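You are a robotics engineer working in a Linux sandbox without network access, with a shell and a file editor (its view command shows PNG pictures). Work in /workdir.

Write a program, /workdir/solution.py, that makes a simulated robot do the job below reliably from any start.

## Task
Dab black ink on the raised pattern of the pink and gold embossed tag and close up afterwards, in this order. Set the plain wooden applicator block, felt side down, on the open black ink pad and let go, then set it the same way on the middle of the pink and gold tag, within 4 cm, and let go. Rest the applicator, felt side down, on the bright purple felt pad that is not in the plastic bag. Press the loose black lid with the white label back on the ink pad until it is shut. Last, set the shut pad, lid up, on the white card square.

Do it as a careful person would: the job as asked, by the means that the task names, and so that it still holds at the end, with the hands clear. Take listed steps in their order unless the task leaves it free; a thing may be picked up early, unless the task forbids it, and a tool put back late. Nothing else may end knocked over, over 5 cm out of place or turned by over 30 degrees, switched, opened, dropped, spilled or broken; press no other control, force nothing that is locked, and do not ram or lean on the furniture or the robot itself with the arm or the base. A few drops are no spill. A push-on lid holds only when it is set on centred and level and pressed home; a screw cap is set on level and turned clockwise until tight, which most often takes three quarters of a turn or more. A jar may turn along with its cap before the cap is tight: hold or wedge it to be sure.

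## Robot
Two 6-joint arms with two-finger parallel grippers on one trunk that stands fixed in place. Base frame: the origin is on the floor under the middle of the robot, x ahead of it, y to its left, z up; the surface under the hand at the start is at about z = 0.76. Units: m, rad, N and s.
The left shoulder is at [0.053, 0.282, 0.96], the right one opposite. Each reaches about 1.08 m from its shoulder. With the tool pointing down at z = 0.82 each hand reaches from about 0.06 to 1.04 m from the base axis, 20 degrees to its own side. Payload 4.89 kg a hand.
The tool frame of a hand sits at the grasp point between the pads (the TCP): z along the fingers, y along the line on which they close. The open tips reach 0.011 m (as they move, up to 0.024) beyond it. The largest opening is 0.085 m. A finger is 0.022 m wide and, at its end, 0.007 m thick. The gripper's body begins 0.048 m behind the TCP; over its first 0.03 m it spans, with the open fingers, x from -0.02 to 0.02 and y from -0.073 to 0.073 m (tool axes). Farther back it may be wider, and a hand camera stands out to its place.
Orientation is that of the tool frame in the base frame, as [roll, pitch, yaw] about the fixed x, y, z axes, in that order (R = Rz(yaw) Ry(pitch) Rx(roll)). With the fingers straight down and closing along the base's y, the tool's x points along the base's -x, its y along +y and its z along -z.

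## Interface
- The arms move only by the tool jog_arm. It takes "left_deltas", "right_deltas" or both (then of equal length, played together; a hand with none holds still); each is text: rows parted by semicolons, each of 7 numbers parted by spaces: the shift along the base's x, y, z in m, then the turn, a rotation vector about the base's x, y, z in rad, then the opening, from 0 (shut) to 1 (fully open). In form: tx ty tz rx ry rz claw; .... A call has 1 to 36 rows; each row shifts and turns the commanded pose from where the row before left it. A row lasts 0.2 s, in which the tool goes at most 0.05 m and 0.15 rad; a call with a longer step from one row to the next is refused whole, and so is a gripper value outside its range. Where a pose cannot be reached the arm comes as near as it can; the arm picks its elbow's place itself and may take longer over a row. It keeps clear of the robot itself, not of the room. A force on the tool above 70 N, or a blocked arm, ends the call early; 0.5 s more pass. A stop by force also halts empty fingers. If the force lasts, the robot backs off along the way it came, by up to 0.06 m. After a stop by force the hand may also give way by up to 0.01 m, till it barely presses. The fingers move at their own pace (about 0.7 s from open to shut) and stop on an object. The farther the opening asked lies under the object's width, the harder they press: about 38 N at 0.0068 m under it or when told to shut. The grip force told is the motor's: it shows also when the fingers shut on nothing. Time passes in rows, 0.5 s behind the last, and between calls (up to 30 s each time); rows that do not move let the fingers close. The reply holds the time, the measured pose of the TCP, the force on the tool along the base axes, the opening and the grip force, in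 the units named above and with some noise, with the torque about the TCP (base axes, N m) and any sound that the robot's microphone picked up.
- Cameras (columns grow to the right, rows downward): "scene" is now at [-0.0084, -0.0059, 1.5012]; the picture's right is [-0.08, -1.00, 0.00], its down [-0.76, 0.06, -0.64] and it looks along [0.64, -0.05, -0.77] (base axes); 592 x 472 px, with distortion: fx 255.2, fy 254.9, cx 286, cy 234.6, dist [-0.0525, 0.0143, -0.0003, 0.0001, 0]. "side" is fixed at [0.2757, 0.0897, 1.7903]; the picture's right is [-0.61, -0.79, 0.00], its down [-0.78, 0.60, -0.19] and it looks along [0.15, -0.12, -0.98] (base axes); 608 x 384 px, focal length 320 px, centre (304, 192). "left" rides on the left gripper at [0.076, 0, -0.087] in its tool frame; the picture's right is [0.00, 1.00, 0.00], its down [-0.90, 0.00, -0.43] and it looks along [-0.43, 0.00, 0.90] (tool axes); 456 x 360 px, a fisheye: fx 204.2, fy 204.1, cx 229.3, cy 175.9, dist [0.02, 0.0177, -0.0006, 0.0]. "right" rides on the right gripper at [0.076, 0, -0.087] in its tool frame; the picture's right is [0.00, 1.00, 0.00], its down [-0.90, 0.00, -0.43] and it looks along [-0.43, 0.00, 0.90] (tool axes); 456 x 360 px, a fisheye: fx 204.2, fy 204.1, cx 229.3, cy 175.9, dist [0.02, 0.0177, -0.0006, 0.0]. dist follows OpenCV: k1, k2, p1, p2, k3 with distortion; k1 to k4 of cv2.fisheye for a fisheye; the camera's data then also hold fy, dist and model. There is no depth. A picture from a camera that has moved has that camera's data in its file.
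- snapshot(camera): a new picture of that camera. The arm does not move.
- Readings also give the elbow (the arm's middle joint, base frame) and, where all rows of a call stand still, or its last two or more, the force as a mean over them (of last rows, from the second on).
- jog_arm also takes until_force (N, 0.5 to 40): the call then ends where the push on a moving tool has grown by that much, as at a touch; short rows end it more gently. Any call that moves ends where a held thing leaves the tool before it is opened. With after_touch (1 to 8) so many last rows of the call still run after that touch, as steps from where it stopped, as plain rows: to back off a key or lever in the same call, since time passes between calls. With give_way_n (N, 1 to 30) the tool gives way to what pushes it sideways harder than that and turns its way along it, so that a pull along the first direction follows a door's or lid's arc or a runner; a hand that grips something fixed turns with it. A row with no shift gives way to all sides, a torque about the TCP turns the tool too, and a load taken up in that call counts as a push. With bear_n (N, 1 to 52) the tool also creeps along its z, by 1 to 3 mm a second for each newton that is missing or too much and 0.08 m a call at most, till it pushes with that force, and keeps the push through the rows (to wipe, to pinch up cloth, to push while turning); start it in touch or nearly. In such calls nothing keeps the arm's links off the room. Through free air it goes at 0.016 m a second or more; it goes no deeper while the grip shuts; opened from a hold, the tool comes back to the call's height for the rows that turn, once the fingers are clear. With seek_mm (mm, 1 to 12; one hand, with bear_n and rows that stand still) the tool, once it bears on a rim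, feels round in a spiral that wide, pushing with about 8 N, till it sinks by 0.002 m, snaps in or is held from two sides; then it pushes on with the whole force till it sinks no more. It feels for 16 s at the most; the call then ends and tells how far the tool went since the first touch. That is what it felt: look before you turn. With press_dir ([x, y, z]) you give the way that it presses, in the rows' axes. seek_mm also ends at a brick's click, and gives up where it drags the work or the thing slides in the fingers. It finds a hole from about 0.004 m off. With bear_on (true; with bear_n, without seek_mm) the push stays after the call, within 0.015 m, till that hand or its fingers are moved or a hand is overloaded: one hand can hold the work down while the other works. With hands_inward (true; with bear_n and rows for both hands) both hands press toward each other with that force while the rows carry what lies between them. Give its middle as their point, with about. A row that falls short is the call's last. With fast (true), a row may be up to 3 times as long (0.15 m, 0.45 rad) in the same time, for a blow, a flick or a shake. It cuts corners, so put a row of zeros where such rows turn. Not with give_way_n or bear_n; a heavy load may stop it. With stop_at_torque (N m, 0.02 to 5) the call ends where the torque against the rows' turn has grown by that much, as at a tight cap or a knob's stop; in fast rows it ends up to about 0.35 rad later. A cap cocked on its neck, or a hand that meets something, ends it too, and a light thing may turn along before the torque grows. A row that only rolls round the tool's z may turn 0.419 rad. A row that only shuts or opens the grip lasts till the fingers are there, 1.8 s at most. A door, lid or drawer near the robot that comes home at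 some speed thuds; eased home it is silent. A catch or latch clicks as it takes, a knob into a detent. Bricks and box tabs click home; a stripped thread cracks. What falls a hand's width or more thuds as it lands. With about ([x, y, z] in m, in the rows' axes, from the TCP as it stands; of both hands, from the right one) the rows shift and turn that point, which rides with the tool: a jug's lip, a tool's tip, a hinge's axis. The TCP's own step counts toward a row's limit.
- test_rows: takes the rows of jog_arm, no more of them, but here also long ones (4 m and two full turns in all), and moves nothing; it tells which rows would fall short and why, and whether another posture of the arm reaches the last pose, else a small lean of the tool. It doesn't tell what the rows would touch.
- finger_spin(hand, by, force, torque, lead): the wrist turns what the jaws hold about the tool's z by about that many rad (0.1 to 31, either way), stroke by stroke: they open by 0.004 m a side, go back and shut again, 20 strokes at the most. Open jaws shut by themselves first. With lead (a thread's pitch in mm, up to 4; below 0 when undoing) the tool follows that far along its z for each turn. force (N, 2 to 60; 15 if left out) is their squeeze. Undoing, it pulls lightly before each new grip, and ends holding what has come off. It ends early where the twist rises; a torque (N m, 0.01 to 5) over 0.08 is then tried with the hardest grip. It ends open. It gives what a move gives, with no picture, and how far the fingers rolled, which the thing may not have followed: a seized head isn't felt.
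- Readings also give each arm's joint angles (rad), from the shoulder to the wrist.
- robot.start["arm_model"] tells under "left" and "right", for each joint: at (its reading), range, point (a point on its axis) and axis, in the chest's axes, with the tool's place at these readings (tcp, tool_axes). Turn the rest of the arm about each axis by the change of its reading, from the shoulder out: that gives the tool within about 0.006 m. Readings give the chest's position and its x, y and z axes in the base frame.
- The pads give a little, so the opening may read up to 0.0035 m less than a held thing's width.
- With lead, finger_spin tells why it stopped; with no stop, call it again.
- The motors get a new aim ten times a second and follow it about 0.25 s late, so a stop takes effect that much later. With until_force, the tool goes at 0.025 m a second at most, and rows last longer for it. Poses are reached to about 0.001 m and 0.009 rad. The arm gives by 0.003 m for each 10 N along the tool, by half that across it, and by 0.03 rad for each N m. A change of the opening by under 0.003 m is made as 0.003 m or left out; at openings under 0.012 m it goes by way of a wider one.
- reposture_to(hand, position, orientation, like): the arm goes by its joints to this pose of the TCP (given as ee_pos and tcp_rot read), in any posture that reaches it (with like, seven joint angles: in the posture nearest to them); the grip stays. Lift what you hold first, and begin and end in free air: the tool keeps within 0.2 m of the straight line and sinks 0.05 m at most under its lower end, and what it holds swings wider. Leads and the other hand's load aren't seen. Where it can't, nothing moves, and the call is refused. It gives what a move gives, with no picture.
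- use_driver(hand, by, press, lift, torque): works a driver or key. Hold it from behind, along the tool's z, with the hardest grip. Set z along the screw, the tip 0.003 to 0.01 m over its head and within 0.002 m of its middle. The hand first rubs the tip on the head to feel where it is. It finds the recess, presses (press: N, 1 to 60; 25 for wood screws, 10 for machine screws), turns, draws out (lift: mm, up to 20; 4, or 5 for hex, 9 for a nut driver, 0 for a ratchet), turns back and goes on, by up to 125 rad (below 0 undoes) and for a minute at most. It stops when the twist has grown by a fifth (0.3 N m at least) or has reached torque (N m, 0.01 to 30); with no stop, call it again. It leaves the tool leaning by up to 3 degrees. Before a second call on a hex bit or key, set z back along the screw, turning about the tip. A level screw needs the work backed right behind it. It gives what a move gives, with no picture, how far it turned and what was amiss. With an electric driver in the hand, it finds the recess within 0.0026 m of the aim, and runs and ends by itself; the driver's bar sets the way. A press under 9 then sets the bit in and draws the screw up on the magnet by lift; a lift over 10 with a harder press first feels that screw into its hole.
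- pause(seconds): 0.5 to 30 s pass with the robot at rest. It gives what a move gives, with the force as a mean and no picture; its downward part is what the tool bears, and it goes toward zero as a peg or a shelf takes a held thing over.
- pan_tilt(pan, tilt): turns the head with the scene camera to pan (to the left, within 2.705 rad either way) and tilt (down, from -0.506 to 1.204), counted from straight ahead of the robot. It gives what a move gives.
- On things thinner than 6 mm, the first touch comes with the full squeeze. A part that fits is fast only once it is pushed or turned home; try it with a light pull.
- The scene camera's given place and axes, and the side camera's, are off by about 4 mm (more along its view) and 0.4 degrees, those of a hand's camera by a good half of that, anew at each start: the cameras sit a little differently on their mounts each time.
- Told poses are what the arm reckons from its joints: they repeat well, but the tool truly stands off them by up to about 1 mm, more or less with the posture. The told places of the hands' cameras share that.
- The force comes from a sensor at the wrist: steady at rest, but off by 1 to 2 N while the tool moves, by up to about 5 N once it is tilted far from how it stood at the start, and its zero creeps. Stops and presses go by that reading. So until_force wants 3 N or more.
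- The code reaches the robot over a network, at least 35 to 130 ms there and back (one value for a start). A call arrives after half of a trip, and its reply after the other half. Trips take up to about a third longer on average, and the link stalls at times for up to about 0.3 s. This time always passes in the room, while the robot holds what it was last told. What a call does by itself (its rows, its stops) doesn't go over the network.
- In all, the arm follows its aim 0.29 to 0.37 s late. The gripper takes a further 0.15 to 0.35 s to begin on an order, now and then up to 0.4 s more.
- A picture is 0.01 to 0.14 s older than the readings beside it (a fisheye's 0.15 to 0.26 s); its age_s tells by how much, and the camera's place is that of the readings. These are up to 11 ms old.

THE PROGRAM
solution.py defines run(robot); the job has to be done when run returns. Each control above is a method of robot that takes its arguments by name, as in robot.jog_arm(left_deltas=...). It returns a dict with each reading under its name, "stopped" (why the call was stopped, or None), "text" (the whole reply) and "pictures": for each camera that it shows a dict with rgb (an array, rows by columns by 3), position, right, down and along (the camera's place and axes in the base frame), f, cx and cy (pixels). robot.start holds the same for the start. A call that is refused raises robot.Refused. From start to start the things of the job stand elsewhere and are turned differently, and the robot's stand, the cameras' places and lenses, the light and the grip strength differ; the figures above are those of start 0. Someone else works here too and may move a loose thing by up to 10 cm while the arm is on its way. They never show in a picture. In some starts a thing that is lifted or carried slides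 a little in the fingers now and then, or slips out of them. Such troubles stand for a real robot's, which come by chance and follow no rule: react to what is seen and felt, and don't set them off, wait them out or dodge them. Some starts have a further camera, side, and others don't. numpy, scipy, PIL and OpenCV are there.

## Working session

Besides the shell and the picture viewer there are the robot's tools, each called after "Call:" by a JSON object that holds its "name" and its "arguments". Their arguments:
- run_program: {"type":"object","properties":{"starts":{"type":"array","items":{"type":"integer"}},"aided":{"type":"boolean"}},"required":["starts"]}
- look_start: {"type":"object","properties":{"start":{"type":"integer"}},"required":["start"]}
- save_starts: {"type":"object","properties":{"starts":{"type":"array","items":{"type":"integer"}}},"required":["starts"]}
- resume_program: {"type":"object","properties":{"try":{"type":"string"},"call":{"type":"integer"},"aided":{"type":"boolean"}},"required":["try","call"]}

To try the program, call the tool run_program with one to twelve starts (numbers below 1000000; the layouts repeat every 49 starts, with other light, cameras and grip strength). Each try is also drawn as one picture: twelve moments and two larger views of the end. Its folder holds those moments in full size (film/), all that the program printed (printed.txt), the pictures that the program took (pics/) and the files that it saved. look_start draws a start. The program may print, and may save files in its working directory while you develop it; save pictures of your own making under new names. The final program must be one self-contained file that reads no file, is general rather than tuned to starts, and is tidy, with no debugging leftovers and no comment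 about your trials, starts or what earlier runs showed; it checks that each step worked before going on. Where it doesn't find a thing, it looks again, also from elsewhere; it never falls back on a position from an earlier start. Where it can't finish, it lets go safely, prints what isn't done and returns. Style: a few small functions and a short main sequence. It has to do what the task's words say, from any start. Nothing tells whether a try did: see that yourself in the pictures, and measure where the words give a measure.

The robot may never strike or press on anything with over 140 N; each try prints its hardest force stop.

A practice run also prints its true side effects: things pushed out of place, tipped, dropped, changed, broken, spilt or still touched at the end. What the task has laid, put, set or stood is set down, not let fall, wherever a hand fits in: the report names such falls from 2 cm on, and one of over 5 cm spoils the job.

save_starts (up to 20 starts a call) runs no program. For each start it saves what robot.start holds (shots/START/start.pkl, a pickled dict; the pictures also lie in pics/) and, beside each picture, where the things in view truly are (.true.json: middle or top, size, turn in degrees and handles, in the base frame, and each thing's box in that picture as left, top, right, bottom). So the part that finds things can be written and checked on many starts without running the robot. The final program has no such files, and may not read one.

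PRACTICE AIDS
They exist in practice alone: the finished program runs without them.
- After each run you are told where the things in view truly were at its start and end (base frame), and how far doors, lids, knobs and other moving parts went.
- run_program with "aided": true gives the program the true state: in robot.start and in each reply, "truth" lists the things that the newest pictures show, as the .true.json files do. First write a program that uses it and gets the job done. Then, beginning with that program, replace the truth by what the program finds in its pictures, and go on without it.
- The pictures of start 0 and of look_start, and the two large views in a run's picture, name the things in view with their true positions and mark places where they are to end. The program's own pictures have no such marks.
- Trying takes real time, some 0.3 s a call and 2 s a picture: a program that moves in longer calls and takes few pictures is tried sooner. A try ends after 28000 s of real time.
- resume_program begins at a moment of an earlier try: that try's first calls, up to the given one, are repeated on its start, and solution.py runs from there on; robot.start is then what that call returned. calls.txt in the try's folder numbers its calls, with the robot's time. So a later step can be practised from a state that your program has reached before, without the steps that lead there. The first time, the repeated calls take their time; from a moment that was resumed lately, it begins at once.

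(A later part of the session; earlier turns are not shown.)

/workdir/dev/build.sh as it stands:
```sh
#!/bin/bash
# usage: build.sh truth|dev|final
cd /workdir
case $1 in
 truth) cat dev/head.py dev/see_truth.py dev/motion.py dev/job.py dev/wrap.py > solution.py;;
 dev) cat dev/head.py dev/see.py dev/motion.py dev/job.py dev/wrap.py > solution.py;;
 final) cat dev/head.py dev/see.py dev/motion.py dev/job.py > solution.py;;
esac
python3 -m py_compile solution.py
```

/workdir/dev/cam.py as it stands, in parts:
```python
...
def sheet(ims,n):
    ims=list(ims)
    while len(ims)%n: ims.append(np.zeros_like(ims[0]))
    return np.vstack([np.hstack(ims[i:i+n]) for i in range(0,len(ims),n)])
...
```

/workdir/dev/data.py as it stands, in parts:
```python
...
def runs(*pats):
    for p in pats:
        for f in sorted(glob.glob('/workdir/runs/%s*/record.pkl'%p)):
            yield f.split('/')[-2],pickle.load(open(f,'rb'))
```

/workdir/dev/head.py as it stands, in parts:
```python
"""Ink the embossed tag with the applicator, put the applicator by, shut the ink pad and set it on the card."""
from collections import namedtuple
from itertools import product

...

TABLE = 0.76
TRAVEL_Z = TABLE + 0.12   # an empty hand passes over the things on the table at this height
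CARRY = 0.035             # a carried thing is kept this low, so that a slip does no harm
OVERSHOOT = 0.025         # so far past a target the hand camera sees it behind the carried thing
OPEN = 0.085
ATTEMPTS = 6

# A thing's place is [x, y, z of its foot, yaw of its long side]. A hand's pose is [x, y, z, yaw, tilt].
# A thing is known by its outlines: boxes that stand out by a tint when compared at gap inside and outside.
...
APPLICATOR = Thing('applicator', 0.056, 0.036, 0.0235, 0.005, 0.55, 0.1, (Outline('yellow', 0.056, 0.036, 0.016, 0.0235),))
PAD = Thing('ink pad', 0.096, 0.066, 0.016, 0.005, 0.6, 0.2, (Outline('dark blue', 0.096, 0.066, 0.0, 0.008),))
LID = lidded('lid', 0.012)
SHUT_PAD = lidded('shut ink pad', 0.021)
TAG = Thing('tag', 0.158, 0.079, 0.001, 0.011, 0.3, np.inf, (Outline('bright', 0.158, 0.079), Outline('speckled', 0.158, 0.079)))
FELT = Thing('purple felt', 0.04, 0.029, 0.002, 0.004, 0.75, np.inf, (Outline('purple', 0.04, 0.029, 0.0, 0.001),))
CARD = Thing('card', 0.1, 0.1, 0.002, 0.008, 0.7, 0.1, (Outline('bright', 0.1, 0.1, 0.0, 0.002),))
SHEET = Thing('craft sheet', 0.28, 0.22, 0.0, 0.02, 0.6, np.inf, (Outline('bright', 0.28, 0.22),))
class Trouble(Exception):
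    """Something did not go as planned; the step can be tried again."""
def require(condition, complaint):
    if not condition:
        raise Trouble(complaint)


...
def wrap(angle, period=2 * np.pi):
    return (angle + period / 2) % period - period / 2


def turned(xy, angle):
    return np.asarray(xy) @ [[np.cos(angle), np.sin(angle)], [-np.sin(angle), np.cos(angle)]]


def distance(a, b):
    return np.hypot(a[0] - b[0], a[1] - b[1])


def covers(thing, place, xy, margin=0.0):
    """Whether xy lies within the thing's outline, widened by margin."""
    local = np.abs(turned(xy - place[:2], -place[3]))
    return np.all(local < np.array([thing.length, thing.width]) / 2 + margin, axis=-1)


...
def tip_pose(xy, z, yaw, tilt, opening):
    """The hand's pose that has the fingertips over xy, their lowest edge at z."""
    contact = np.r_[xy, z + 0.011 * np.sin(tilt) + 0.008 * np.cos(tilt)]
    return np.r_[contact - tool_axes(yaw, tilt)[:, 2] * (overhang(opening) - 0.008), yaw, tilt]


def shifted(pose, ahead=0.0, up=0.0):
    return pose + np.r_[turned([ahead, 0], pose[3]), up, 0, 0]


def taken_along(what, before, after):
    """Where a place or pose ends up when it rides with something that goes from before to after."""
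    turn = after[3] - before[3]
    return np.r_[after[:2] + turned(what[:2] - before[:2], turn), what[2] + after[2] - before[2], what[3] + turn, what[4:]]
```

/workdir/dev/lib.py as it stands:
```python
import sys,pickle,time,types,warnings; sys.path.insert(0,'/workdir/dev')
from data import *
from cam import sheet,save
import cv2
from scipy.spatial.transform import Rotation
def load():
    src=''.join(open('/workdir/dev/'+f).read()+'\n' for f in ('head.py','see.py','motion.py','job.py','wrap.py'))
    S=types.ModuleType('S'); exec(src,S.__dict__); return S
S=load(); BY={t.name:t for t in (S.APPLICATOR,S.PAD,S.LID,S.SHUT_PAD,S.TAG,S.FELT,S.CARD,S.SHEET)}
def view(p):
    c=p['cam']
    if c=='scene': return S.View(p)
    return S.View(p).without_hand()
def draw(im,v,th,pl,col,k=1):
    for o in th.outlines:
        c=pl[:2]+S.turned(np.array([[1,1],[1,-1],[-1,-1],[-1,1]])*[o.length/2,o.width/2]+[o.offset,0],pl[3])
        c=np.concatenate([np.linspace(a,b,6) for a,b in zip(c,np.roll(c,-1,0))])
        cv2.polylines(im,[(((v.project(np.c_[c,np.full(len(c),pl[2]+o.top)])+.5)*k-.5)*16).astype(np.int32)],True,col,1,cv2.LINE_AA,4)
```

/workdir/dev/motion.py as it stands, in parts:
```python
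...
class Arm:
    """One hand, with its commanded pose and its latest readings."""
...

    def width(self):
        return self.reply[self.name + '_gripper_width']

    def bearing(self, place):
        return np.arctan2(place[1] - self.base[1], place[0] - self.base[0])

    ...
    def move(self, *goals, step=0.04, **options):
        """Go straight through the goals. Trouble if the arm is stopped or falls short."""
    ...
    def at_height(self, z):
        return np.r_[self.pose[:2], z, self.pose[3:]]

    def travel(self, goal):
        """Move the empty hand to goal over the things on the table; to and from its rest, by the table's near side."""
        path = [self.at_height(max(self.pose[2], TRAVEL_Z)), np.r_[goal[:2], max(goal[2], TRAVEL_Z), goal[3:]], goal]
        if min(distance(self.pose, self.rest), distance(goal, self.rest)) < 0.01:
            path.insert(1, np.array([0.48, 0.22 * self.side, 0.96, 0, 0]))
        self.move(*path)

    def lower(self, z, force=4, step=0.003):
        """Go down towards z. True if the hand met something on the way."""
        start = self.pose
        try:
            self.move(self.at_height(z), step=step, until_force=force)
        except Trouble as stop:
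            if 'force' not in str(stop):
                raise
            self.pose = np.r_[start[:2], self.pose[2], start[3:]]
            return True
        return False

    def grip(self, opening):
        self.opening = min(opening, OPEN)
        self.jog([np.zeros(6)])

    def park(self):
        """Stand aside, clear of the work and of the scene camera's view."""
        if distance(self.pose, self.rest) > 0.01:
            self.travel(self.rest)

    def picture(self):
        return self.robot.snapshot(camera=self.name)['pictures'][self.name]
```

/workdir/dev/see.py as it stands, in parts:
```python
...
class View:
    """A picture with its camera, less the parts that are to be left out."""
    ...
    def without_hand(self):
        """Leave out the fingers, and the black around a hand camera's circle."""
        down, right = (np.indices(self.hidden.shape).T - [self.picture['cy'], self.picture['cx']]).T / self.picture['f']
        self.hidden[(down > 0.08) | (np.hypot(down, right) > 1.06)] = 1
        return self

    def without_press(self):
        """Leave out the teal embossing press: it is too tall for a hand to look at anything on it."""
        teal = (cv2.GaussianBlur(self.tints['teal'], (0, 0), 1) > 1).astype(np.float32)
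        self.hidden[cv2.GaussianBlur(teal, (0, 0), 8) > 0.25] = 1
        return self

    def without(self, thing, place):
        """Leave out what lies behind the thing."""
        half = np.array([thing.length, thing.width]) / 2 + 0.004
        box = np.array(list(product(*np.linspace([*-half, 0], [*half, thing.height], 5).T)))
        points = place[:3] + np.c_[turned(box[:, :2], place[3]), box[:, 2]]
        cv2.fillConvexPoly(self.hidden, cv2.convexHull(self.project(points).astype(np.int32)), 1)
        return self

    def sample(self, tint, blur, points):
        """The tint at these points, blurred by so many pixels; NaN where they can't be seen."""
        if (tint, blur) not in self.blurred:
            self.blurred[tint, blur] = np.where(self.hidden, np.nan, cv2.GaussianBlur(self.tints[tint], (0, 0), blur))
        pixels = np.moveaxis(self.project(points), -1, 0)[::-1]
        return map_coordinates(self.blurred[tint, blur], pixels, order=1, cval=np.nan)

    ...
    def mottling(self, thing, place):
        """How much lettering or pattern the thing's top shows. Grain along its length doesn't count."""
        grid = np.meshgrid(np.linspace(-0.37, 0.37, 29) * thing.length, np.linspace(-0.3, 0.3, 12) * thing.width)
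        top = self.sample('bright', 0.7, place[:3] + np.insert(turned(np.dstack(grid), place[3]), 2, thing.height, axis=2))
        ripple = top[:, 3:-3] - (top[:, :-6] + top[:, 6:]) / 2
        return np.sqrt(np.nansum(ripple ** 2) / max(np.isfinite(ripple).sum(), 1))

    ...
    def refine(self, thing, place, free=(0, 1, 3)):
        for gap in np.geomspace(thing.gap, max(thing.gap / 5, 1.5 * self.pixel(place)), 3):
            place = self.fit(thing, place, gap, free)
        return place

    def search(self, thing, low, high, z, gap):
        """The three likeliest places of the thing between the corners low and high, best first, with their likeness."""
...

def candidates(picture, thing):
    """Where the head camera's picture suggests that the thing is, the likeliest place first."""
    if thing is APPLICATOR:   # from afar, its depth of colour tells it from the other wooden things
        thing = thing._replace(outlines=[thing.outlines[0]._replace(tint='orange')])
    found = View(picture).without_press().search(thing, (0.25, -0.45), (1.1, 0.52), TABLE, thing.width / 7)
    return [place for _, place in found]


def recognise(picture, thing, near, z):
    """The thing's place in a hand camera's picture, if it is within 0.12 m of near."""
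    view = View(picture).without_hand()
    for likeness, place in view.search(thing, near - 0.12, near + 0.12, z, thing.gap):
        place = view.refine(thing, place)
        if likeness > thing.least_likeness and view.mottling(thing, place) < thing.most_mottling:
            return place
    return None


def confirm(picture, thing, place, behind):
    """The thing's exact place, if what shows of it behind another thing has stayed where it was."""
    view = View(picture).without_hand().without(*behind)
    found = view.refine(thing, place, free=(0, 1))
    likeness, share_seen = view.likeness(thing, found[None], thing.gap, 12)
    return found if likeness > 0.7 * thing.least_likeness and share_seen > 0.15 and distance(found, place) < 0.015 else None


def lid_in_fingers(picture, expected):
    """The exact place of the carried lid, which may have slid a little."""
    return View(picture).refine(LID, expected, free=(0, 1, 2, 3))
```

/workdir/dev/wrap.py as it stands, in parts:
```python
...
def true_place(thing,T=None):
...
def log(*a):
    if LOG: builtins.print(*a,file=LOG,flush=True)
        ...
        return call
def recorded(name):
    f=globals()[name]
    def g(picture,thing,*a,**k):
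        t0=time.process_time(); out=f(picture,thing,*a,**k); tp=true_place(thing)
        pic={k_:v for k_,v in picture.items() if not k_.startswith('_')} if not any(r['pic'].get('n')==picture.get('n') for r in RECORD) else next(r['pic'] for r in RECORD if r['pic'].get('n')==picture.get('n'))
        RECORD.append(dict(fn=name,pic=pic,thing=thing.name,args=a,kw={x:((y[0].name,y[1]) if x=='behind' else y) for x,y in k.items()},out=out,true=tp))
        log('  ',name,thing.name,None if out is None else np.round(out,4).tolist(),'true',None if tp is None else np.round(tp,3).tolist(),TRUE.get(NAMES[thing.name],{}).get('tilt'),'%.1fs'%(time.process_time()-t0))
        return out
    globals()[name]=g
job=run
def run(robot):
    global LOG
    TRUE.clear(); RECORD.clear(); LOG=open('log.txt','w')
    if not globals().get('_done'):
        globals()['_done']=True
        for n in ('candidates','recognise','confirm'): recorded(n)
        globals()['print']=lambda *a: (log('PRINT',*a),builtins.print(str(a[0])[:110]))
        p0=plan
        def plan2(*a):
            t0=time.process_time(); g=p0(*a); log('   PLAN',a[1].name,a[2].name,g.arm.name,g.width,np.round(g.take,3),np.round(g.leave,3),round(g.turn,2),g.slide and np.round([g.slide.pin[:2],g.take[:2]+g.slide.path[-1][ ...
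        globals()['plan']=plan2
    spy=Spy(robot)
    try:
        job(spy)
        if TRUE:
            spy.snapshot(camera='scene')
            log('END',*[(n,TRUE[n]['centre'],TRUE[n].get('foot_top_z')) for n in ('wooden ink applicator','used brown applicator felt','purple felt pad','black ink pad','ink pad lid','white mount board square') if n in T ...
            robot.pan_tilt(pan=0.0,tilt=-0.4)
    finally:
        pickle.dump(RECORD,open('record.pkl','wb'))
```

```bash
cd /workdir/dev; cp job.py job_v1.py; cp motion.py motion_v1.py; cp wrap.py wrap_v1.py
python3 - <<'E'
s=open('see.py').read()
a=s.index('def candidates'); b=s.index('def recognise')
s=s[:a]+'''def candidates(picture, thing):
    """Where the head camera's picture suggests that the thing is, the likeliest place first."""
    view = View(picture).without_press()
    if thing is not APPLICATOR:
        return [place for _, place in view.search(thing, *WORK_AREA, TABLE, thing.width / 7)]
    # From afar the applicator is told from the other wooden things by its depth of colour.
    from_afar = thing._replace(outlines=[thing.outlines[0]._replace(tint='orange')])
    return sorted((place for _, place in view.search(from_afar, *WORK_AREA, TABLE, thing.gap)),
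                  key=lambda place: -view.sample('orange', 1.0, place[:3] + [[0, 0, 0.02]])[0])


'''+s[b:]
a=s.index('def recognise'); b=s.index('def lid_in_fingers')
s=s[:a]+'''def recognise(picture, thing, near, z):
    """The thing's place in a hand camera's picture, if it is within 0.12 m of near."""
    view = View(picture).without_hand()
    for likeness, place in view.search(thing, near - 0.12, near + 0.12, z, thing.gap):
        place = view.refine(thing, place)
        if likeness > thing.least_likeness and view.mottling(thing, place) < thing.most_mottling:
            return place
    return None


def confirm(picture, thing, place, behind):
    """The thing's exact place, if what shows of it behind the carried thing has stayed where it was."""
    view = View(picture).without_hand().without(*behind)
    found = view.refine(thing, place, free=(0, 1))
    likeness, share_seen = view.likeness(thing, found[None], thing.gap, 12)
    return found if likeness > 0.2 and share_seen > 0.15 and distance(found, place) < 0.015 else None


'''+s[b:]
open('see.py','w').write(s)

s=open('head.py').read()
a=s.index('TABLE = '); b=s.index("# A thing's place")
s=s[:a]+'''TABLE = 0.76
WORK_AREA = (0.25, -0.45), (1.1, 0.52)
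TRAVEL_Z = TABLE + 0.12   # an empty hand passes over the things on the table at this height
CARRY = 0.035             # a carried thing is kept this low, so that a slip does no harm
OVERSHOOT = 0.025         # so far past a target the hand camera sees it behind the carried thing
OPEN = 0.085

'''+s[b:]
open('head.py','w').write(s)

s=open('motion.py').read()
a=s.index('    def lower('); b=s.index('    def grip(')
s=s[:a]+'''    def lower(self, z, force=4, step=0.003):
        """Go down towards z. True if the hand was stopped on the way."""
        start = self.pose
        try:
            self.move(self.at_height(z), step=step, until_force=force)
        except Trouble:
            self.pose = np.r_[start[:2], self.pose[2], start[3:]]
            return True
        return False

'''+s[b:]
s=s.replace('''    def width(self):
        return self.reply[self.name + '_gripper_width']
''','''    def holds(self, width):
        return abs(self.reply[self.name + '_gripper_width'] - width) < 0.004
''')
open('motion.py','w').write(s)
E
cat > job.py <<'E'
# ---------------------------------------------------------------- keeping track of the table

SWEEP = np.array([(0.4, -0.3), (0.4, -0.1), (0.4, 0.1), (0.4, 0.3), (0.58, -0.22), (0.58, 0.0), (0.58, 0.22),
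                  (0.76, 0.2), (0.76, 0.0), (0.94, 0.0), (0.94, 0.2)])


class Bench:
    """The robot at the table, and the places where it last saw the things."""

    def __init__(self, robot):
        self.robot = robot
        self.arms = self.left, self.right = Arm(robot, 'left'), Arm(robot, 'right')
        self.places = {}
        self.overview = self.close_up = self.sheet = None
        self.grasp = None   # while a thing is in the fingers
        self.failures = 0   # of the present step

    def other(self, arm):
        return self.right if arm is self.left else self.left

    def aside(self):
        """0 at first, then -1 and 1 by turns: after a failure things are looked at from elsewhere."""
        return (-1) ** self.failures if self.failures else 0

    def survey(self):
        """Take in the whole table with the head camera."""
        self.robot.pan_tilt(pan=0.12 * self.aside(), tilt=0.85)
        self.overview = self.robot.snapshot(camera='scene')['pictures']['scene']
        self.sheet = candidates(self.overview, SHEET)[0]

    def floor(self, thing, xy):
        """The height of what the thing would stand on at xy."""
        return TABLE + max([other.height for other, place in self.places.items()
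                            if other.height < thing.height and covers(other, place, xy)], default=0)

    def look(self, thing, near, arm=None, yaw=None):
        """Look for the thing from close above near, and note its place. False if it is not there."""
        if arm is None:   # the far side is for the left arm: the right one would pass the press's lever
            arm = self.left if near[0] > 0.75 or near[1] > 0 else self.right
        self.places.pop(thing, None)
        self.other(arm).park()
        for _ in range(3):
            pose = viewpoint(arm, near, yaw, 0.03 * self.aside())
            if pose is None:
                break
            arm.opening = OPEN
            arm.travel(pose)
            self.close_up = arm.picture()
            place = recognise(self.close_up, thing, near[:2], self.floor(thing, near[:2]))
            if place is None:
                break
            if distance(place, near) < 0.025 and place[2] == self.floor(thing, place[:2]):
                self.places[thing] = place
                break
            near = place
        return thing in self.places

    def find(self, thing):
        """The thing's place. Unless it is known, the likely spots are looked at, and then the whole table."""
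        if thing not in self.places:
            spots = candidates(self.overview, thing) + list(SWEEP)
            require(any(self.look(thing, near) for near in spots), 'the %s is not to be seen' % thing.name)
        return self.places[thing]

    def pad_is_open(self):
        """Whether the bare ink pad shows where it stood, or where the head camera suggests."""
        spots = [self.places[PAD]] if PAD in self.places else []
        self.places = {}
        return any(self.look(PAD, near) for near in spots + candidates(self.overview, PAD)[:1])

    def let_go(self):
        """Put back whatever is still held, and take the hands away."""
        if self.grasp:
            arm, width, take = self.grasp[:3]
            if arm.holds(width):
                height = max(arm.pose[2], take[2] + CARRY / 2)
                arm.move(arm.at_height(height), np.r_[take[:2], height, take[3:]], step=0.025)
                arm.lower(take[2] - 0.01)
            self.release()
        for arm in sorted(self.arms, key=lambda arm: arm.opening):
            arm.park()

    def release(self):
        arm = self.grasp.arm
        arm.grip(self.grasp.width + 0.014)
        self.grasp = None
        arm.move(shifted(arm.pose, up=0.04))


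def viewpoint(arm, near, yaw, aside):
    """The most upright pose in reach from which the hand camera sees the spot near ahead of the fingers."""
    for tilt in np.arange(0, 0.75, 0.12):
        for heading in [yaw] * (yaw is not None) + [arm.bearing(near)]:
            pose = np.r_[near[:2] + turned([0.02 - 0.12 * np.tan(tilt), aside], heading), TRAVEL_Z, heading, tilt]
            if arm.reaches(pose):
                return pose
    return None


# ---------------------------------------------------------------- planning

Grasp = namedtuple('Grasp', 'arm width take leave turn slide')
Slide = namedtuple('Slide', 'pin path')


def plan_slide(sheet, arm, place):
    """Where the other hand holds the craft sheet down, and the way along which this one draws the felt off it."""
    inner = np.array([SHEET.length, SHEET.width]) / 2 - 0.025
    wanted = turned(place[:2] + [0.02, -0.085 * arm.side] - sheet[:2], -sheet[3])
    spot = sheet[:2] + turned(np.clip(wanted, -inner, inner), sheet[3])
    if (place[1] - spot[1]) * arm.side < 0.075:
        return None
    way = (place[:2] - spot) / distance(place, spot)
    length = next(far for far in np.arange(0.07, 0.5, 0.01) if not covers(SHEET, sheet, place[:2] + far * way, 0.04))
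    path = np.array([np.r_[far * way, up, 0, 0] for far, up in ((0, 0.015), (0.06, 0.025), (length, 0.028))])
    return Slide(tip_pose(spot, TABLE, 1.13 * arm.side, 0.6, 0), path)


def grasps(bench, thing, target, arm):
    """The ways for this arm to take the thing and to leave it on the target, each with a cost."""
    start, goal = bench.find(thing), bench.find(target)
    small = thing is APPLICATOR
    clearance = 0.008 if small else thing.height - 0.009   # the ink pad is taken by its lid
    on_sheet = small and start[2] == TABLE and covers(SHEET, bench.sheet, start[:2], 0.045)
    slide = plan_slide(bench.sheet, arm, start) if on_sheet else None
    turns = np.arange(0, 2 * np.pi, np.pi / (6 if small else 1 if thing is LID else 2))
    for quarter, tilt in product(range(0, 4, 1 if small else 2), np.arange(0, 0.9, 0.09)):
        width = thing.length if quarter % 2 else thing.width
        off = wrap(start[3] + quarter * np.pi / 2 - arm.bearing(start))
        take = tip_pose(start[:2], start[2] + clearance, arm.bearing(start) + off, tilt, width)
        cost = (6 * tilt + 0.4 * (quarter % 2) + (1.5 if on_sheet else 0.3) * off ** 2 + 2 * distance(arm.base, start)
                + 100 * (on_sheet and not slide))
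        for turn in turns:
            off = wrap(goal[3] + turn + quarter * np.pi / 2 - arm.bearing(goal))
            leave = tip_pose(goal[:2], goal[2] + target.height + clearance, arm.bearing(goal) + off, tilt, width)
            askew = abs(wrap(turn, np.pi)) if target in (PAD, FELT) else 0
            yield (cost + 1.5 * askew + 0.3 * off ** 2 + 2 * distance(arm.base, goal),
                   Grasp(arm, width, take, leave, turn, slide))


def plan(bench, thing, target, arms):
    """The cheapest grasp whose poses are all in reach."""
    reaches = lru_cache(None)(lambda arm, *pose: arm.reaches(np.array(pose)))
    options = [option for arm in arms for option in grasps(bench, thing, target, arm)]
    for _, grasp in sorted(options, key=lambda option: option[0]):
        poses = [grasp.take, shifted(grasp.take, up=TRAVEL_Z - grasp.take[2]), shifted(grasp.leave, OVERSHOOT, CARRY)]
        if grasp.slide:
            poses.append(grasp.take + grasp.slide.path[-1])
        if all(reaches(grasp.arm, *pose) for pose in poses):
            return grasp
    raise Trouble('no grasp of the %s is in reach' % thing.name)


# ---------------------------------------------------------------- the steps

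NUDGES = [np.zeros(4)] + [sign * nudge for nudge in np.diag([0.0013, 0.0013, 0, 0.02])[[0, 1, 3]] for sign in (1, -1)]


def pick(bench, thing, target):
    """Take a fresh look at the thing and grip it. Returns the place that it had."""
    grasp = plan(bench, thing, target, bench.arms)
    arm = grasp.arm
    if thing is LID:   # it has to fit closely, so the same camera sees both parts
        require(bench.look(PAD, bench.find(PAD), arm, grasp.leave[3]), 'the ink pad is gone')
    require(bench.look(thing, bench.find(thing), arm, grasp.take[3]), 'the %s is gone' % thing.name)
    grasp = plan(bench, thing, target, [arm])
    place = bench.places.pop(thing)
    arm.opening = grasp.width + 0.014
    arm.travel(shifted(grasp.take, up=0.03))
    if arm.lower(grasp.take[2], force=5, step=0.005):
        require(arm.pose[2] - grasp.take[2] < 0.012, 'the hand met something over the %s' % thing.name)
        arm.move(shifted(arm.pose, up=0.002))
    arm.grip(grasp.width - 0.008)
    bench.grasp = grasp._replace(take=arm.pose)
    require(arm.holds(grasp.width), 'the grip missed the %s' % thing.name)
    return place


def draw_off_sheet(bench):
    """The felt clings to the craft sheet: hold the sheet down and draw the felt off it slowly."""
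    arm, helper = bench.grasp.arm, bench.other(bench.grasp.arm)
    pin, path = bench.grasp.slide.pin, bench.grasp.take + bench.grasp.slide.path
    arm.move(path[0], step=0.002)
    helper.opening = 0
    helper.travel(shifted(pin, up=0.025))
    helper.lower(pin[2] - 0.01, step=0.002)
    helper.move(shifted(helper.pose, up=-0.003), step=0.002)
    arm.move(*path[1:], step=0.001)
    helper.park()


def set_down(bench, thing, target, taken_at, nudge=NUDGES[0]):
    """Carry the thing over, line it up with the target in one picture of both, and lower it till it touches."""
    arm, width, take, leave, turn, _ = bench.grasp
    height = take[2] - taken_at[2] + TABLE + CARRY
    arm.move(arm.at_height(height), shifted(np.r_[leave[:2], height, leave[3:]], OVERSHOOT), step=0.025)
    require(arm.holds(width), 'the %s slipped' % thing.name)
    picture, carried = arm.picture(), taken_along(taken_at, take, arm.pose)
    if thing is LID:
        carried = lid_in_fingers(picture, carried)
    last_seen = bench.places.pop(target)
    goal = confirm(picture, target, last_seen, (thing, carried))
    require(goal is not None or (bench.failures and thing is not LID), 'the %s has moved' % target.name)
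    goal = bench.places[target] = last_seen if goal is None else goal
    yaw = carried[3] + wrap(goal[3] + turn - carried[3], np.pi)
    arm.move(taken_along(arm.pose, carried, np.r_[goal[:2], carried[2], yaw] + nudge), step=0.02)
    require(arm.lower(leave[2] - 0.014, force=3.5, step=0.002), 'the %s met nothing' % thing.name)


def check_placed(bench, arm, thing, target):
    """See that the thing stands where the target was, and that the target has not gone from under it."""
    goal = bench.places[target]
    stands = bench.look(thing, goal, arm, arm.pose[3]) and distance(bench.places[thing], goal) < 0.012
    seen = recognise(bench.close_up, target, goal[:2], TABLE)
    if seen is not None and distance(seen, goal) > 0.02:
        del bench.places[target]
    require(stands and target in bench.places, 'the %s is not on the %s' % (thing.name, target.name))


def dab(bench, target):
    """Set the applicator on the target and let go."""
    taken_at = pick(bench, APPLICATOR, target)
    arm = bench.grasp.arm
    if bench.grasp.slide:
        draw_off_sheet(bench)
    set_down(bench, APPLICATOR, target, taken_at)
    bench.release()
    check_placed(bench, arm, APPLICATOR, target)


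def shut_pad(bench):
    """Press the lid on the ink pad until it snaps in. If it doesn't, lift it and set it on a little differently."""
    taken_at = pick(bench, LID, PAD)
    arm = bench.grasp.arm
    for nudge in NUDGES:
        set_down(bench, LID, PAD, taken_at, nudge)
        arm.lower(arm.pose[2] - 0.024, force=25, step=0.0007)
        if 'snap' in arm.reply['text']:
            bench.release()
            require(bench.look(SHUT_PAD, bench.places.pop(PAD), arm, arm.pose[3]), 'the ink pad is gone')
            return
    raise Trouble('the lid did not snap in')


def put_pad_on_card(bench):
    """Lifting the pad by its lid also proves that it is shut."""
    taken_at = pick(bench, SHUT_PAD, CARD)
    arm, leave = bench.grasp.arm, bench.grasp.leave
    set_down(bench, SHUT_PAD, CARD, taken_at)
    whole = arm.pose[2] > leave[2] - 0.005
    bench.release()
    check_placed(bench, arm, SHUT_PAD, CARD)
    require(whole and not bench.look(PAD, taken_at, arm), 'the lid came without the pad')


STEPS = [('set the applicator on the ink pad', lambda bench: dab(bench, PAD)),
         ('set the applicator on the tag', lambda bench: dab(bench, TAG)),
         ('rest the applicator on the purple felt', lambda bench: dab(bench, FELT)),
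         ('shut the ink pad', shut_pad),
         ('set the ink pad on the card', put_pad_on_card)]
SHUTTING = 3


def run(robot):
    bench, step = Bench(robot), 0
    for attempt in range(20):
        try:
            if bench.failures or not attempt:
                bench.let_go()
                bench.survey()
                if step >= SHUTTING:
                    step = SHUTTING if bench.pad_is_open() else SHUTTING + 1
            STEPS[step][1](bench)
            step, bench.failures = step + 1, 0
        except (Trouble, robot.Refused) as trouble:
            print('Could not %s: %s' % (STEPS[step][0], trouble))
            bench.failures += 1
        if step == len(STEPS) or bench.failures == 6:
            break
    try:
        bench.let_go()
    except (Trouble, robot.Refused) as trouble:
        print('Could not put the hands away: %s' % trouble)
    for what, _ in STEPS[step:]:
        print('Not done: %s.' % what)
E
sed -i 's/^from itertools import product/from functools import lru_cache\nfrom itertools import product/' head.py
python3 - <<'E'
s=open('wrap.py').read()
a=s.index('def recorded'); b=s.index('job=run')
s=s[:a]+'''def recorded(name):
    f=globals()[name]
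    def g(picture,*a):
        t0=time.process_time(); out=f(picture,*a)
        thing,a=(LID,a) if name=='lid_in_fingers' else (a[0],a[1:]); tp=true_place(thing); kw={}
        if name=='confirm': kw={'behind':(a[1][0].name,a[1][1])}; a=a[:1]
        RECORD.append(dict(fn=name,pic=picture,thing=thing.name,args=a,kw=kw,out=out,true=tp))
        o=out[0] if name=='candidates' else out; e=''
        if o is not None and tp is not None: e='err %.1f mm %.1f deg'%(distance(o,tp)*1e3,np.degrees(wrap(o[3]-tp[3],np.pi/2 if thing is CARD else np.pi)))
        log('  ',name,thing.name,None if out is None else np.round(out,4).tolist(),'true',None if tp is None else np.round(tp,3).tolist(),e,'%.1fs'%(time.process_time()-t0))
        return out
    globals()[name]=g
'''+s[b:]
s=s.replace("('candidates','recognise','confirm')","('candidates','recognise','confirm','lid_in_fingers')").replace("builtins.print(str(a[0])[:110])","builtins.print(str(a[0])[:150])")
open('wrap.py','w').write(s)
E
cat > t_gone.py <<'E'
from lib import *
from multiprocessing import Pool
np.set_printoptions(suppress=True,linewidth=160,precision=2)
rng=np.random.default_rng(0)
def one(a):
    name,R=a; out=[]
    for r in R:
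        if r['fn']!='confirm' or 'behind' not in r['kw'] or r['true'] is None: continue
        th=BY[r['thing']]; cn,cp=r['kw']['behind']; v=view(r['pic']).without(BY[cn],cp); t=r['true']
        if S.distance(t,cp)>0.06: continue
        for k in range(6):
            off=np.r_[S.turned([rng.uniform(.03,.08) if k else 0.003,0],rng.uniform(0,7)),0,0]
            g=v.refine(th,t+off,(0,1)); L,F=v.likeness(th,g[None],th.gap,12)
            out.append((cn+'>'+th.name,k>0,L[0] if S.distance(g,t+off)<0.015 and F[0]>0.15 else -1,S.distance(g,t)*1e3))
    return out
if __name__=='__main__':
  cv2.setNumThreads(0); A=sum(Pool(2).map(one,list(runs(*sys.argv[1:]))),[])
  for k in sorted({a[0] for a in A}):
    print(k,'there',np.sort([a[2] for a in A if a[0]==k and not a[1]])[:5],'err',np.sort([a[3] for a in A if a[0]==k and not a[1]])[-3:],'gone',np.percentile([a[2] for a in A if a[0]==k and a[1]],[50,75,90,100]))
E
OMP_NUM_THREADS=1 python3 -W ignore t_gone.py 020 021
```

```text
applicator>ink pad there [0.24 0.48 0.53 0.71 0.78] err [3.18 3.19 3.76] gone [-0.14  0.09  0.22  0.56]
applicator>purple felt there [0.9  0.91 0.91 0.92 0.92] err [4.87 5.63 8.19] gone [-1.    0.02  0.05  0.15]
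applicator>tag there [0.29 0.37 0.37 0.48 0.52] err [ 5.26  6.06 12.17] gone [-1.   -1.    0.02  0.23]
lid>ink pad there [-1.    0.88  0.9   0.91  0.91] err [3.4  3.79 4.79] gone [-1.    0.09  0.2   0.58]
shut ink pad>card there [0.83 0.93 0.95 0.96 0.97] err [4.51 5.28 5.45] gone [-1.   -1.   -0.01  0.42]
```

```bash
cd /workdir/dev; cat > t_rec2.py <<'E'
from lib import *
from multiprocessing import Pool
np.set_printoptions(suppress=True,linewidth=160,precision=2)
TH=[BY[k] for k in sys.argv[1].split(',')]
def one(a):
    name,R=a; out=[]; seen=set()
    for r in R:
        p=r['pic']
        if r['fn']!='recognise' or p['n'] in seen: continue
        seen.add(p['n']); v=view(p); near=np.array(r['args'][0][:2]); ap=S.true_place(S.APPLICATOR,p['truth']); lid=S.true_place(S.LID,p['truth'])
        for th in TH:
            t=S.true_place(th,p['truth'])
            if t is None: continue
            z=t[2] if S.distance(t,near)<0.1 else .76
            covered=th in(S.PAD,S.TAG,S.FELT,S.CARD) and any(o is not None and S.distance(o,t)<0.06 for o in (ap,lid))
            shut=S.distance(lid,S.true_place(S.PAD,p['truth']))<0.02
            if th is S.SHUT_PAD and not shut or th is S.LID and shut: continue
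            got=False
            for sc,pl in v.search(th,near-.12,near+.12,z,th.gap):
                if sc<0.2: continue
                pl=v.refine(th,pl); d=S.distance(pl,t); ok=d<0.012 and not(th is S.PAD and shut); got|=ok
                if d<0.012 and covered and not (th is S.PAD and shut): continue
                out.append((th.name,name[9:],p['n'],ok,round(float(sc),2),round(float(v.mottling(th,pl)),2),round(S.distance(t,near)*1e3),round(d*1e3)))
            if not got and not covered and S.distance(t,near)<0.08: out.append((th.name,name[9:],p['n'],True,0,0,round(S.distance(t,near)*1e3),-1))
    return out
if __name__=='__main__':
  cv2.setNumThreads(0); A=sum(Pool(2).map(one,list(runs(*sys.argv[2:]))),[])
  for th in TH:
    T=[a[1:] for a in A if a[0]==th.name and a[3] and a[6]<80]; F=[a[1:] for a in A if a[0]==th.name and not a[3]]
    f=lambda L:' '.join('%s:%d(%.2f m%.2f n%d d%d)'%(a[0],a[1],*a[3:]) for a in L[:5])
    print(th.name,len(T),th.least_likeness,th.most_mottling,'\n  weak true',f(sorted(T,key=lambda a:a[3])),'\n  mottled true',f(sorted(T,key=lambda a:-a[4])[:2]),'\n  false plain',f(sorted([a for a in F if a[4]<th.most_mottling],key=lambda a:-a[3])),'\n  false strong',f(sorted([a for a in F if a[3]>th.least_likeness and a[4]>=th.most_mottling],key=lambda a:a[4])))
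E
time OMP_NUM_THREADS=1 python3 -W ignore t_rec2.py "applicator,ink pad,lid,shut ink pad,tag,purple felt,card" 020 021; ./build.sh dev
```

```text
applicator 116 0.55 0.1 
  weak true 88:27(0.25 m0.04 n0 d5) 66:21(0.28 m0.03 n0 d3) 88:42(0.64 m0.02 n0 d4) 88:38(0.65 m0.02 n0 d4) 75:41(0.70 m0.02 n0 d2) 
  mottled true 79:33(0.93 m0.07 n0 d3) 79:12(0.90 m0.06 n0 d2) 
  false plain 80:31(0.48 m0.03 n1 d50) 54:47(0.46 m0.04 n1 d134) 54:51(0.46 m0.04 n0 d133) 54:34(0.45 m0.04 n470 d580) 61:80(0.45 m0.04 n645 d767) 
  false strong 75:10(0.68 m0.15 n0 d114) 66:10(0.71 m0.17 n0 d88) 128:25(0.61 m0.20 n585 d567) 71:32(0.56 m0.23 n464 d459) 75:24(0.63 m0.24 n532 d509)
ink pad 15 0.6 0.2 
  weak true 58:28(0.89 m0.07 n0 d2) 61:9(0.91 m0.06 n0 d3) 90:9(0.91 m0.06 n0 d4) 51:9(0.92 m0.08 n0 d3) 54:9(0.92 m0.08 n0 d1) 
  mottled true 128:9(0.95 m0.09 n0 d2) 87:9(0.92 m0.09 n0 d3) 
  false plain 75:8(0.54 m0.06 n0 d137) 54:81(0.53 m0.08 n252 d303) 79:6(0.46 m0.18 n482 d584) 54:47(0.45 m0.13 n470 d491) 88:12(0.44 m0.11 n587 d560) 
  false strong 69:94(0.70 m0.35 n1 d125) 71:64(0.87 m0.64 n261 d259)
lid 35 0.5 inf 
  weak true 71:94(0.00 m0.00 n9 d-1) 71:96(0.00 m0.00 n40 d-1) 71:101(0.00 m0.00 n40 d-1) 71:113(0.00 m0.00 n35 d-1) 71:115(0.00 m0.00 n35 d-1) 
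  mottled true 51:66(0.94 m0.88 n0 d3) 87:61(0.93 m0.80 n0 d1) 
  false plain 90:30(0.46 m0.53 n207 d208) 61:35(0.40 m0.40 n200 d193) 88:27(0.40 m0.42 n272 d269) 80:31(0.39 m0.43 n175 d173) 88:23(0.39 m0.42 n272 d269) 
  false strong 
shut ink pad 44 0.5 inf 
  weak true 88:85(0.29 m0.63 n1 d1) 66:86(0.37 m0.70 n0 d11) 58:122(0.40 m0.57 n1 d3) 61:93(0.49 m0.65 n1 d3) 128:85(0.60 m0.71 n1 d3) 
  mottled true 128:70(0.85 m0.87 n1 d3) 128:74(0.85 m0.85 n0 d3) 
  false plain 58:109(0.31 m0.01 n350 d351) 88:72(0.30 m0.00 n204 d212) 54:81(0.29 m0.01 n252 d269) 87:78(0.29 m0.01 n283 d293) 66:73(0.28 m0.01 n162 d183) 
  false strong 
tag 16 0.3 inf 
  weak true 90:33(0.22 m0.44 n0 d2) 66:24(0.24 m0.44 n0 d6) 51:34(0.25 m0.61 n0 d1) 128:25(0.39 m0.30 n0 d2) 54:34(0.40 m0.31 n0 d1) 
  mottled true 51:34(0.60 m0.61 n0 d1) 51:34(0.25 m0.61 n0 d1) 
  false plain  
  false strong 
purple felt 25 0.75 inf 
  weak true 128:6(0.90 m0.06 n70 d2) 128:12(0.90 m0.06 n70 d1) 128:40(0.90 m0.06 n0 d2) 51:51(0.91 m0.07 n0 d4) 54:49(0.91 m0.06 n0 d2) 
  mottled true 79:12(0.92 m0.08 n70 d3) 79:26(0.92 m0.08 n70 d3) 
  false plain 54:62(0.65 m0.11 n2 d107) 58:71(0.65 m0.10 n0 d58) 71:62(0.65 m0.12 n0 d110) 58:84(0.64 m0.10 n1 d59) 54:49(0.62 m0.10 n0 d108) 
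  false strong 
card 13 0.7 0.1 
  weak true 128:72(0.89 m0.01 n0 d3) 69:81(0.90 m0.02 n0 d2) 61:80(0.91 m0.01 n0 d6) 58:109(0.92 m0.02 n0 d6) 87:78(0.93 m0.01 n0 d3) 
  mottled true 54:81(0.95 m0.02 n0 d1) 58:109(0.92 m0.02 n0 d6) 
  false plain 88:85(0.30 m0.06 n0 d154) 58:25(0.26 m0.04 n499 d509) 69:11(0.25 m0.07 n592 d601) 80:35(0.24 m0.06 n285 d379) 80:78(0.24 m0.05 n284 d378) 
  false strong 
real	5m4.660s
user	8m39.606s
sys	0m1.204s
```

Call:
{"name": "run_program", "arguments": {"starts": [98,100,71], "aided": true}}

```text
start 98: the program ran to its end; ended at 237 s after 99 calls; force stops 0; side effects: none; picture: runs/023_start98/film.png
truly, at the start (base frame, m): wooden ink applicator middle [0.812, 0.012, 0.773], turned 178.0 degrees; black ink pad middle [0.627, -0.2, 0.768], turned 170.0 degrees; inked embossed tag middle [0.319, 0.15, 0.761], turned 138.0 degrees; purple felt pad middle [0.866, 0.124, 0.761], its own corners [[0.841, 0.131, 0.761], [0.866, 0.103, 0.761], [0.886, 0.113, 0.761], [0.868, 0.147, 0.761]], 100% lying open; white mount board square middle [0.389, -0.217, 0.761], turned -55.0 degrees; press lever middle [0.818, -0.385, 0.997], turned to -0.0 degrees (shut 0.0, open 80.0); upper die middle [0.762, -0.385, 0.848], slid to -0.0 (shut 0.0, open 0.038); embossing press middle [0.77, -0.385, 0.837], turned -90.0 degrees; fluted lid middle [0.621, 0.339, 0.78], turned -120.0 degrees; embossing powder jar middle [0.621, 0.339, 0.771], turned -120.0 degrees; stained craft sheet middle [0.698, 0.125, 0.76], its own corners [[0.552, 0.226, 0.76], [0.566, 0.006, 0.76], [0.844, 0.024, 0.763], [0.83, 0.244, 0.76]], 100% lying open; ink pad lid middle [0.42, 0.0, 0.766], turned -90.0 degrees; smooth foil tag middle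 [0.78, -0.211, 0.761], turned -94.0 degrees; green felt pad middle [0.744, 0.335, 0.77], its own corners [[0.723, 0.345, 0.766], [0.739, 0.313, 0.771], [0.764, 0.323, 0.774], [0.751, 0.357, 0.77]], 100% lying open; tan felt pad middle [0.74, 0.337, 0.767], its own corners [[0.722, 0.353, 0.763], [0.734, 0.316, 0.768], [0.757, 0.323, 0.771], [0.749, 0.359, 0.766]], 100% lying open; clean felt pad middle [0.745, 0.327, 0.763], its own corners [[0.735, 0.348, 0.762], [0.721, 0.326, 0.764], [0.755, 0.307, 0.765], [0.77, 0.328, 0.762]], 100% lying open
truly, at the end (base frame, m): wooden ink applicator middle [0.871, 0.122, 0.776], turned 130.0 degrees; black ink pad middle [0.387, -0.216, 0.77], turned -145.0 degrees; inked embossed tag middle [0.319, 0.15, 0.761], turned 138.0 degrees; purple felt pad middle [0.866, 0.124, 0.762], its own corners [[0.841, 0.131, 0.764], [0.865, 0.102, 0.761], [0.885, 0.112, 0.761], [0.867, 0.146, 0.761]], 100% lying open; white mount board square middle [0.389, -0.217, 0.761], turned -55.0 degrees; ink pad lid middle [0.387, -0.216, 0.777], turned -145.0 degrees; fluted lid middle [0.621, 0.339, 0.78], turned -120.0 degrees; embossing powder jar middle [0.621, 0.339, 0.771], turned -120.0 degrees; foil tape roll middle [0.706, 0.397, 0.768], turned -90.0 degrees; upper die middle [0.762, -0.385, 0.848], slid to -0.0 (shut 0.0, open 0.038)
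truly, parts that move: press lever turns from 0 (shut) to 80 (open) degrees: -0 at the start, -0 to -0 on the way, -0 at the end; upper die slides from 0 (shut) to 38 (open) mm: -0 at the start, -0 to -0 on the way, -0 at the end; heat tool switch slides from 0 (shut) to 10 (open) mm: 0 at the start, 0 to 0 on the way, 0 at the end

start 100: the program ran to its end; ended at 727 s after 301 calls; force stops 0; side effects: none; picture: runs/023_start100/film.png
truly, at the start (base frame, m): wooden ink applicator middle [0.702, 0.139, 0.773], turned 78.0 degrees; black ink pad middle [0.613, -0.16, 0.768], turned -141.0 degrees; inked embossed tag middle [0.31, 0.179, 0.761], turned -153.0 degrees; purple felt pad middle [0.866, 0.124, 0.761], its own corners [[0.841, 0.131, 0.761], [0.866, 0.103, 0.761], [0.886, 0.113, 0.761], [0.868, 0.147, 0.761]], 100% lying open; white mount board square middle [0.447, -0.208, 0.761], turned -172.0 degrees; fluted lid middle [0.621, 0.339, 0.78], turned -120.0 degrees; embossing powder jar middle [0.621, 0.339, 0.771], turned -120.0 degrees; stained craft sheet middle [0.698, 0.125, 0.761], its own corners [[0.552, 0.226, 0.76], [0.566, 0.006, 0.76], [0.844, 0.024, 0.76], [0.83, 0.244, 0.76]], 100% lying open; ink pad lid middle [0.42, 0.0, 0.766], turned -90.0 degrees; press lever middle [0.818, -0.385, 0.997], turned to -0.0 degrees (shut 0.0, open 80.0); green felt pad middle [0.744, 0.335, 0.77], its own corners [[0.723, 0.345, 0.766], [0.739, 0.313, 0.771], [0.764, 0.323, 0.774], [0.751, 0.357, 0.77]], 100% lying open; speckled grey felt pad middle [0.776, 0.245, 0.762], its own corners [[0.753, 0.261, 0.761], [0.754, 0.232, 0.762], [0.798, 0.23, 0.762], [0.798, 0.258, 0.761]], 100% lying open; clean felt pad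 middle [0.745, 0.327, 0.763], its own corners [[0.735, 0.348, 0.762], [0.721, 0.326, 0.764], [0.755, 0.307, 0.765], [0.77, 0.328, 0.762]], 100% lying open; clean felt pad middle [0.752, 0.329, 0.767], its own corners [[0.742, 0.343, 0.764], [0.739, 0.314, 0.766], [0.762, 0.314, 0.769], [0.767, 0.344, 0.769]], 100% lying open; foil tape roll middle [0.706, 0.397, 0.768], turned -90.0 degrees; black felt pad middle [0.794, 0.208, 0.762], its own corners [[0.775, 0.223, 0.762], [0.774, 0.195, 0.762], [0.811, 0.192, 0.762], [0.817, 0.222, 0.762]], 100% lying open
truly, at the end (base frame, m): wooden ink applicator middle [0.867, 0.118, 0.776], turned 129.0 degrees; black ink pad middle [0.446, -0.21, 0.77], turned -172.0 degrees; inked embossed tag middle [0.31, 0.179, 0.761], turned -153.0 degrees; purple felt pad middle [0.866, 0.124, 0.762], its own corners [[0.842, 0.132, 0.763], [0.866, 0.103, 0.761], [0.886, 0.113, 0.761], [0.868, 0.147, 0.761]], 100% lying open; white mount board square middle [0.447, -0.208, 0.761], turned -172.0 degrees; fluted lid middle [0.621, 0.339, 0.78], turned -120.0 degrees; ink pad lid middle [0.446, -0.21, 0.777], turned -172.0 degrees; embossing powder jar middle [0.621, 0.339, 0.771], turned -120.0 degrees; foil tape roll middle [0.706, 0.397, 0.768], turned -90.0 degrees
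truly, parts that move: press lever turns from 0 (shut) to 80 (open) degrees: -0 at the start, -0 to -0 on the way, -0 at the end; upper die slides from 0 (shut) to 38 (open) mm: -0 at the start, -0 to -0 on the way, -0 at the end; heat tool switch slides from 0 (shut) to 10 (open) mm: 0 at the start, 0 to 0 on the way, 0 at the end
Could not rest the applicator on the purple felt: stopped in row 7 (left hand): the held thing left the tool; the commanded pose is now the measured o
Could not set the ink pad on the card: the shut ink pad is not on the card
Could not set the ink pad on the card: the shut ink pad is not to be seen
Could not set the ink pad on the card: the shut ink pad is not to be seen
Could not set the ink pad on the card: the shut ink pad is not to be seen
Could not set the ink pad on the card: the shut ink pad is not to be seen
Could not set the ink pad on the card: the shut ink pad is not to be seen
Not done: set the ink pad on the card.

start 71: the program ran to its end; ended at 674 s after 275 calls; force stops 0; side effects: none; picture: runs/023_start71/film.png
truly, at the start (base frame, m): wooden ink applicator middle [0.766, 0.245, 0.773], turned -103.0 degrees; black ink pad middle [0.696, -0.193, 0.768], turned -164.0 degrees; inked embossed tag middle [0.474, 0.215, 0.761], turned 155.0 degrees; purple felt pad middle [0.966, 0.124, 0.761], its own corners [[0.941, 0.131, 0.761], [0.966, 0.103, 0.761], [0.986, 0.113, 0.761], [0.968, 0.147, 0.761]], 100% lying open; white mount board square middle [0.502, -0.195, 0.761], turned 23.0 degrees; fluted lid middle [0.721, 0.339, 0.78], turned -120.0 degrees; embossing powder jar middle [0.721, 0.339, 0.771], turned -120.0 degrees; press lever middle [0.918, -0.385, 0.997], turned to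 -0.0 degrees (shut 0.0, open 80.0); upper die middle [0.862, -0.385, 0.848], slid to -0.0 (shut 0.0, open 0.038); ink pad lid middle [0.52, 0.0, 0.766], turned -90.0 degrees; embossing press middle [0.87, -0.385, 0.837], turned -90.0 degrees; lamp head middle [0.835, 0.397, 1.303], turned to -0.0 degrees (shut -30.0, open 30.0); smooth foil tag middle [0.88, -0.211, 0.761], turned -94.0 degrees; foil tape roll middle [0.806, 0.397, 0.768], turned -90.0 degrees; embossed silver tag middle [0.855, -0.099, 0.761], turned -82.0 degrees; stained craft sheet middle [0.798, 0.125, 0.76], its own corners [[0.652, 0.226, 0.76], [0.666, 0.006, 0.76], [0.945, 0.024, 0.76], [0.93, 0.244, 0.76]], 100% lying open
truly, at the end (base frame, m): wooden ink applicator middle [0.97, 0.12, 0.776], turned 130.0 degrees; black ink pad middle [0.501, -0.195, 0.77], turned -157.0 degrees; inked embossed tag middle [0.474, 0.215, 0.761], turned 155.0 degrees; purple felt pad middle [0.966, 0.125, 0.761], its own corners [[0.942, 0.135, 0.761], [0.963, 0.104, 0.761], [0.984, 0.112, 0.761], [0.969, 0.148, 0.761]], 100% lying open; white mount board square middle [0.502, -0.195, 0.761], turned 23.0 degrees; ink pad lid middle [0.501, -0.195, 0.777], turned -157.0 degrees
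truly, parts that move: press lever turns from 0 (shut) to 80 (open) degrees: -0 at the start, -0 to -0 on the way, -0 at the end; upper die slides from 0 (shut) to 38 (open) mm: -0 at the start, -0 to -0 on the way, -0 at the end; lamp head turns from -30 (shut) to 30 (open) degrees: -0 at the start, -0 to -0 on the way, -0 at the end; heat tool switch slides from 0 (shut) to 10 (open) mm: 0 at the start, 0 to 0 on the way, 0 at the end
Could not set the ink pad on the card: stopped in row 5 (right hand): the held thing left the tool; the commanded pose is now the measured one
Could not set the ink pad on the card: the shut ink pad is not on the card
Could not set the ink pad on the card: the shut ink pad is not to be seen
Could not set the ink pad on the card: the shut ink pad is not to be seen
Could not set the ink pad on the card: the shut ink pad is not to be seen
Could not set the ink pad on the card: the shut ink pad is not to be seen
Not done: set the ink pad on the card.
```

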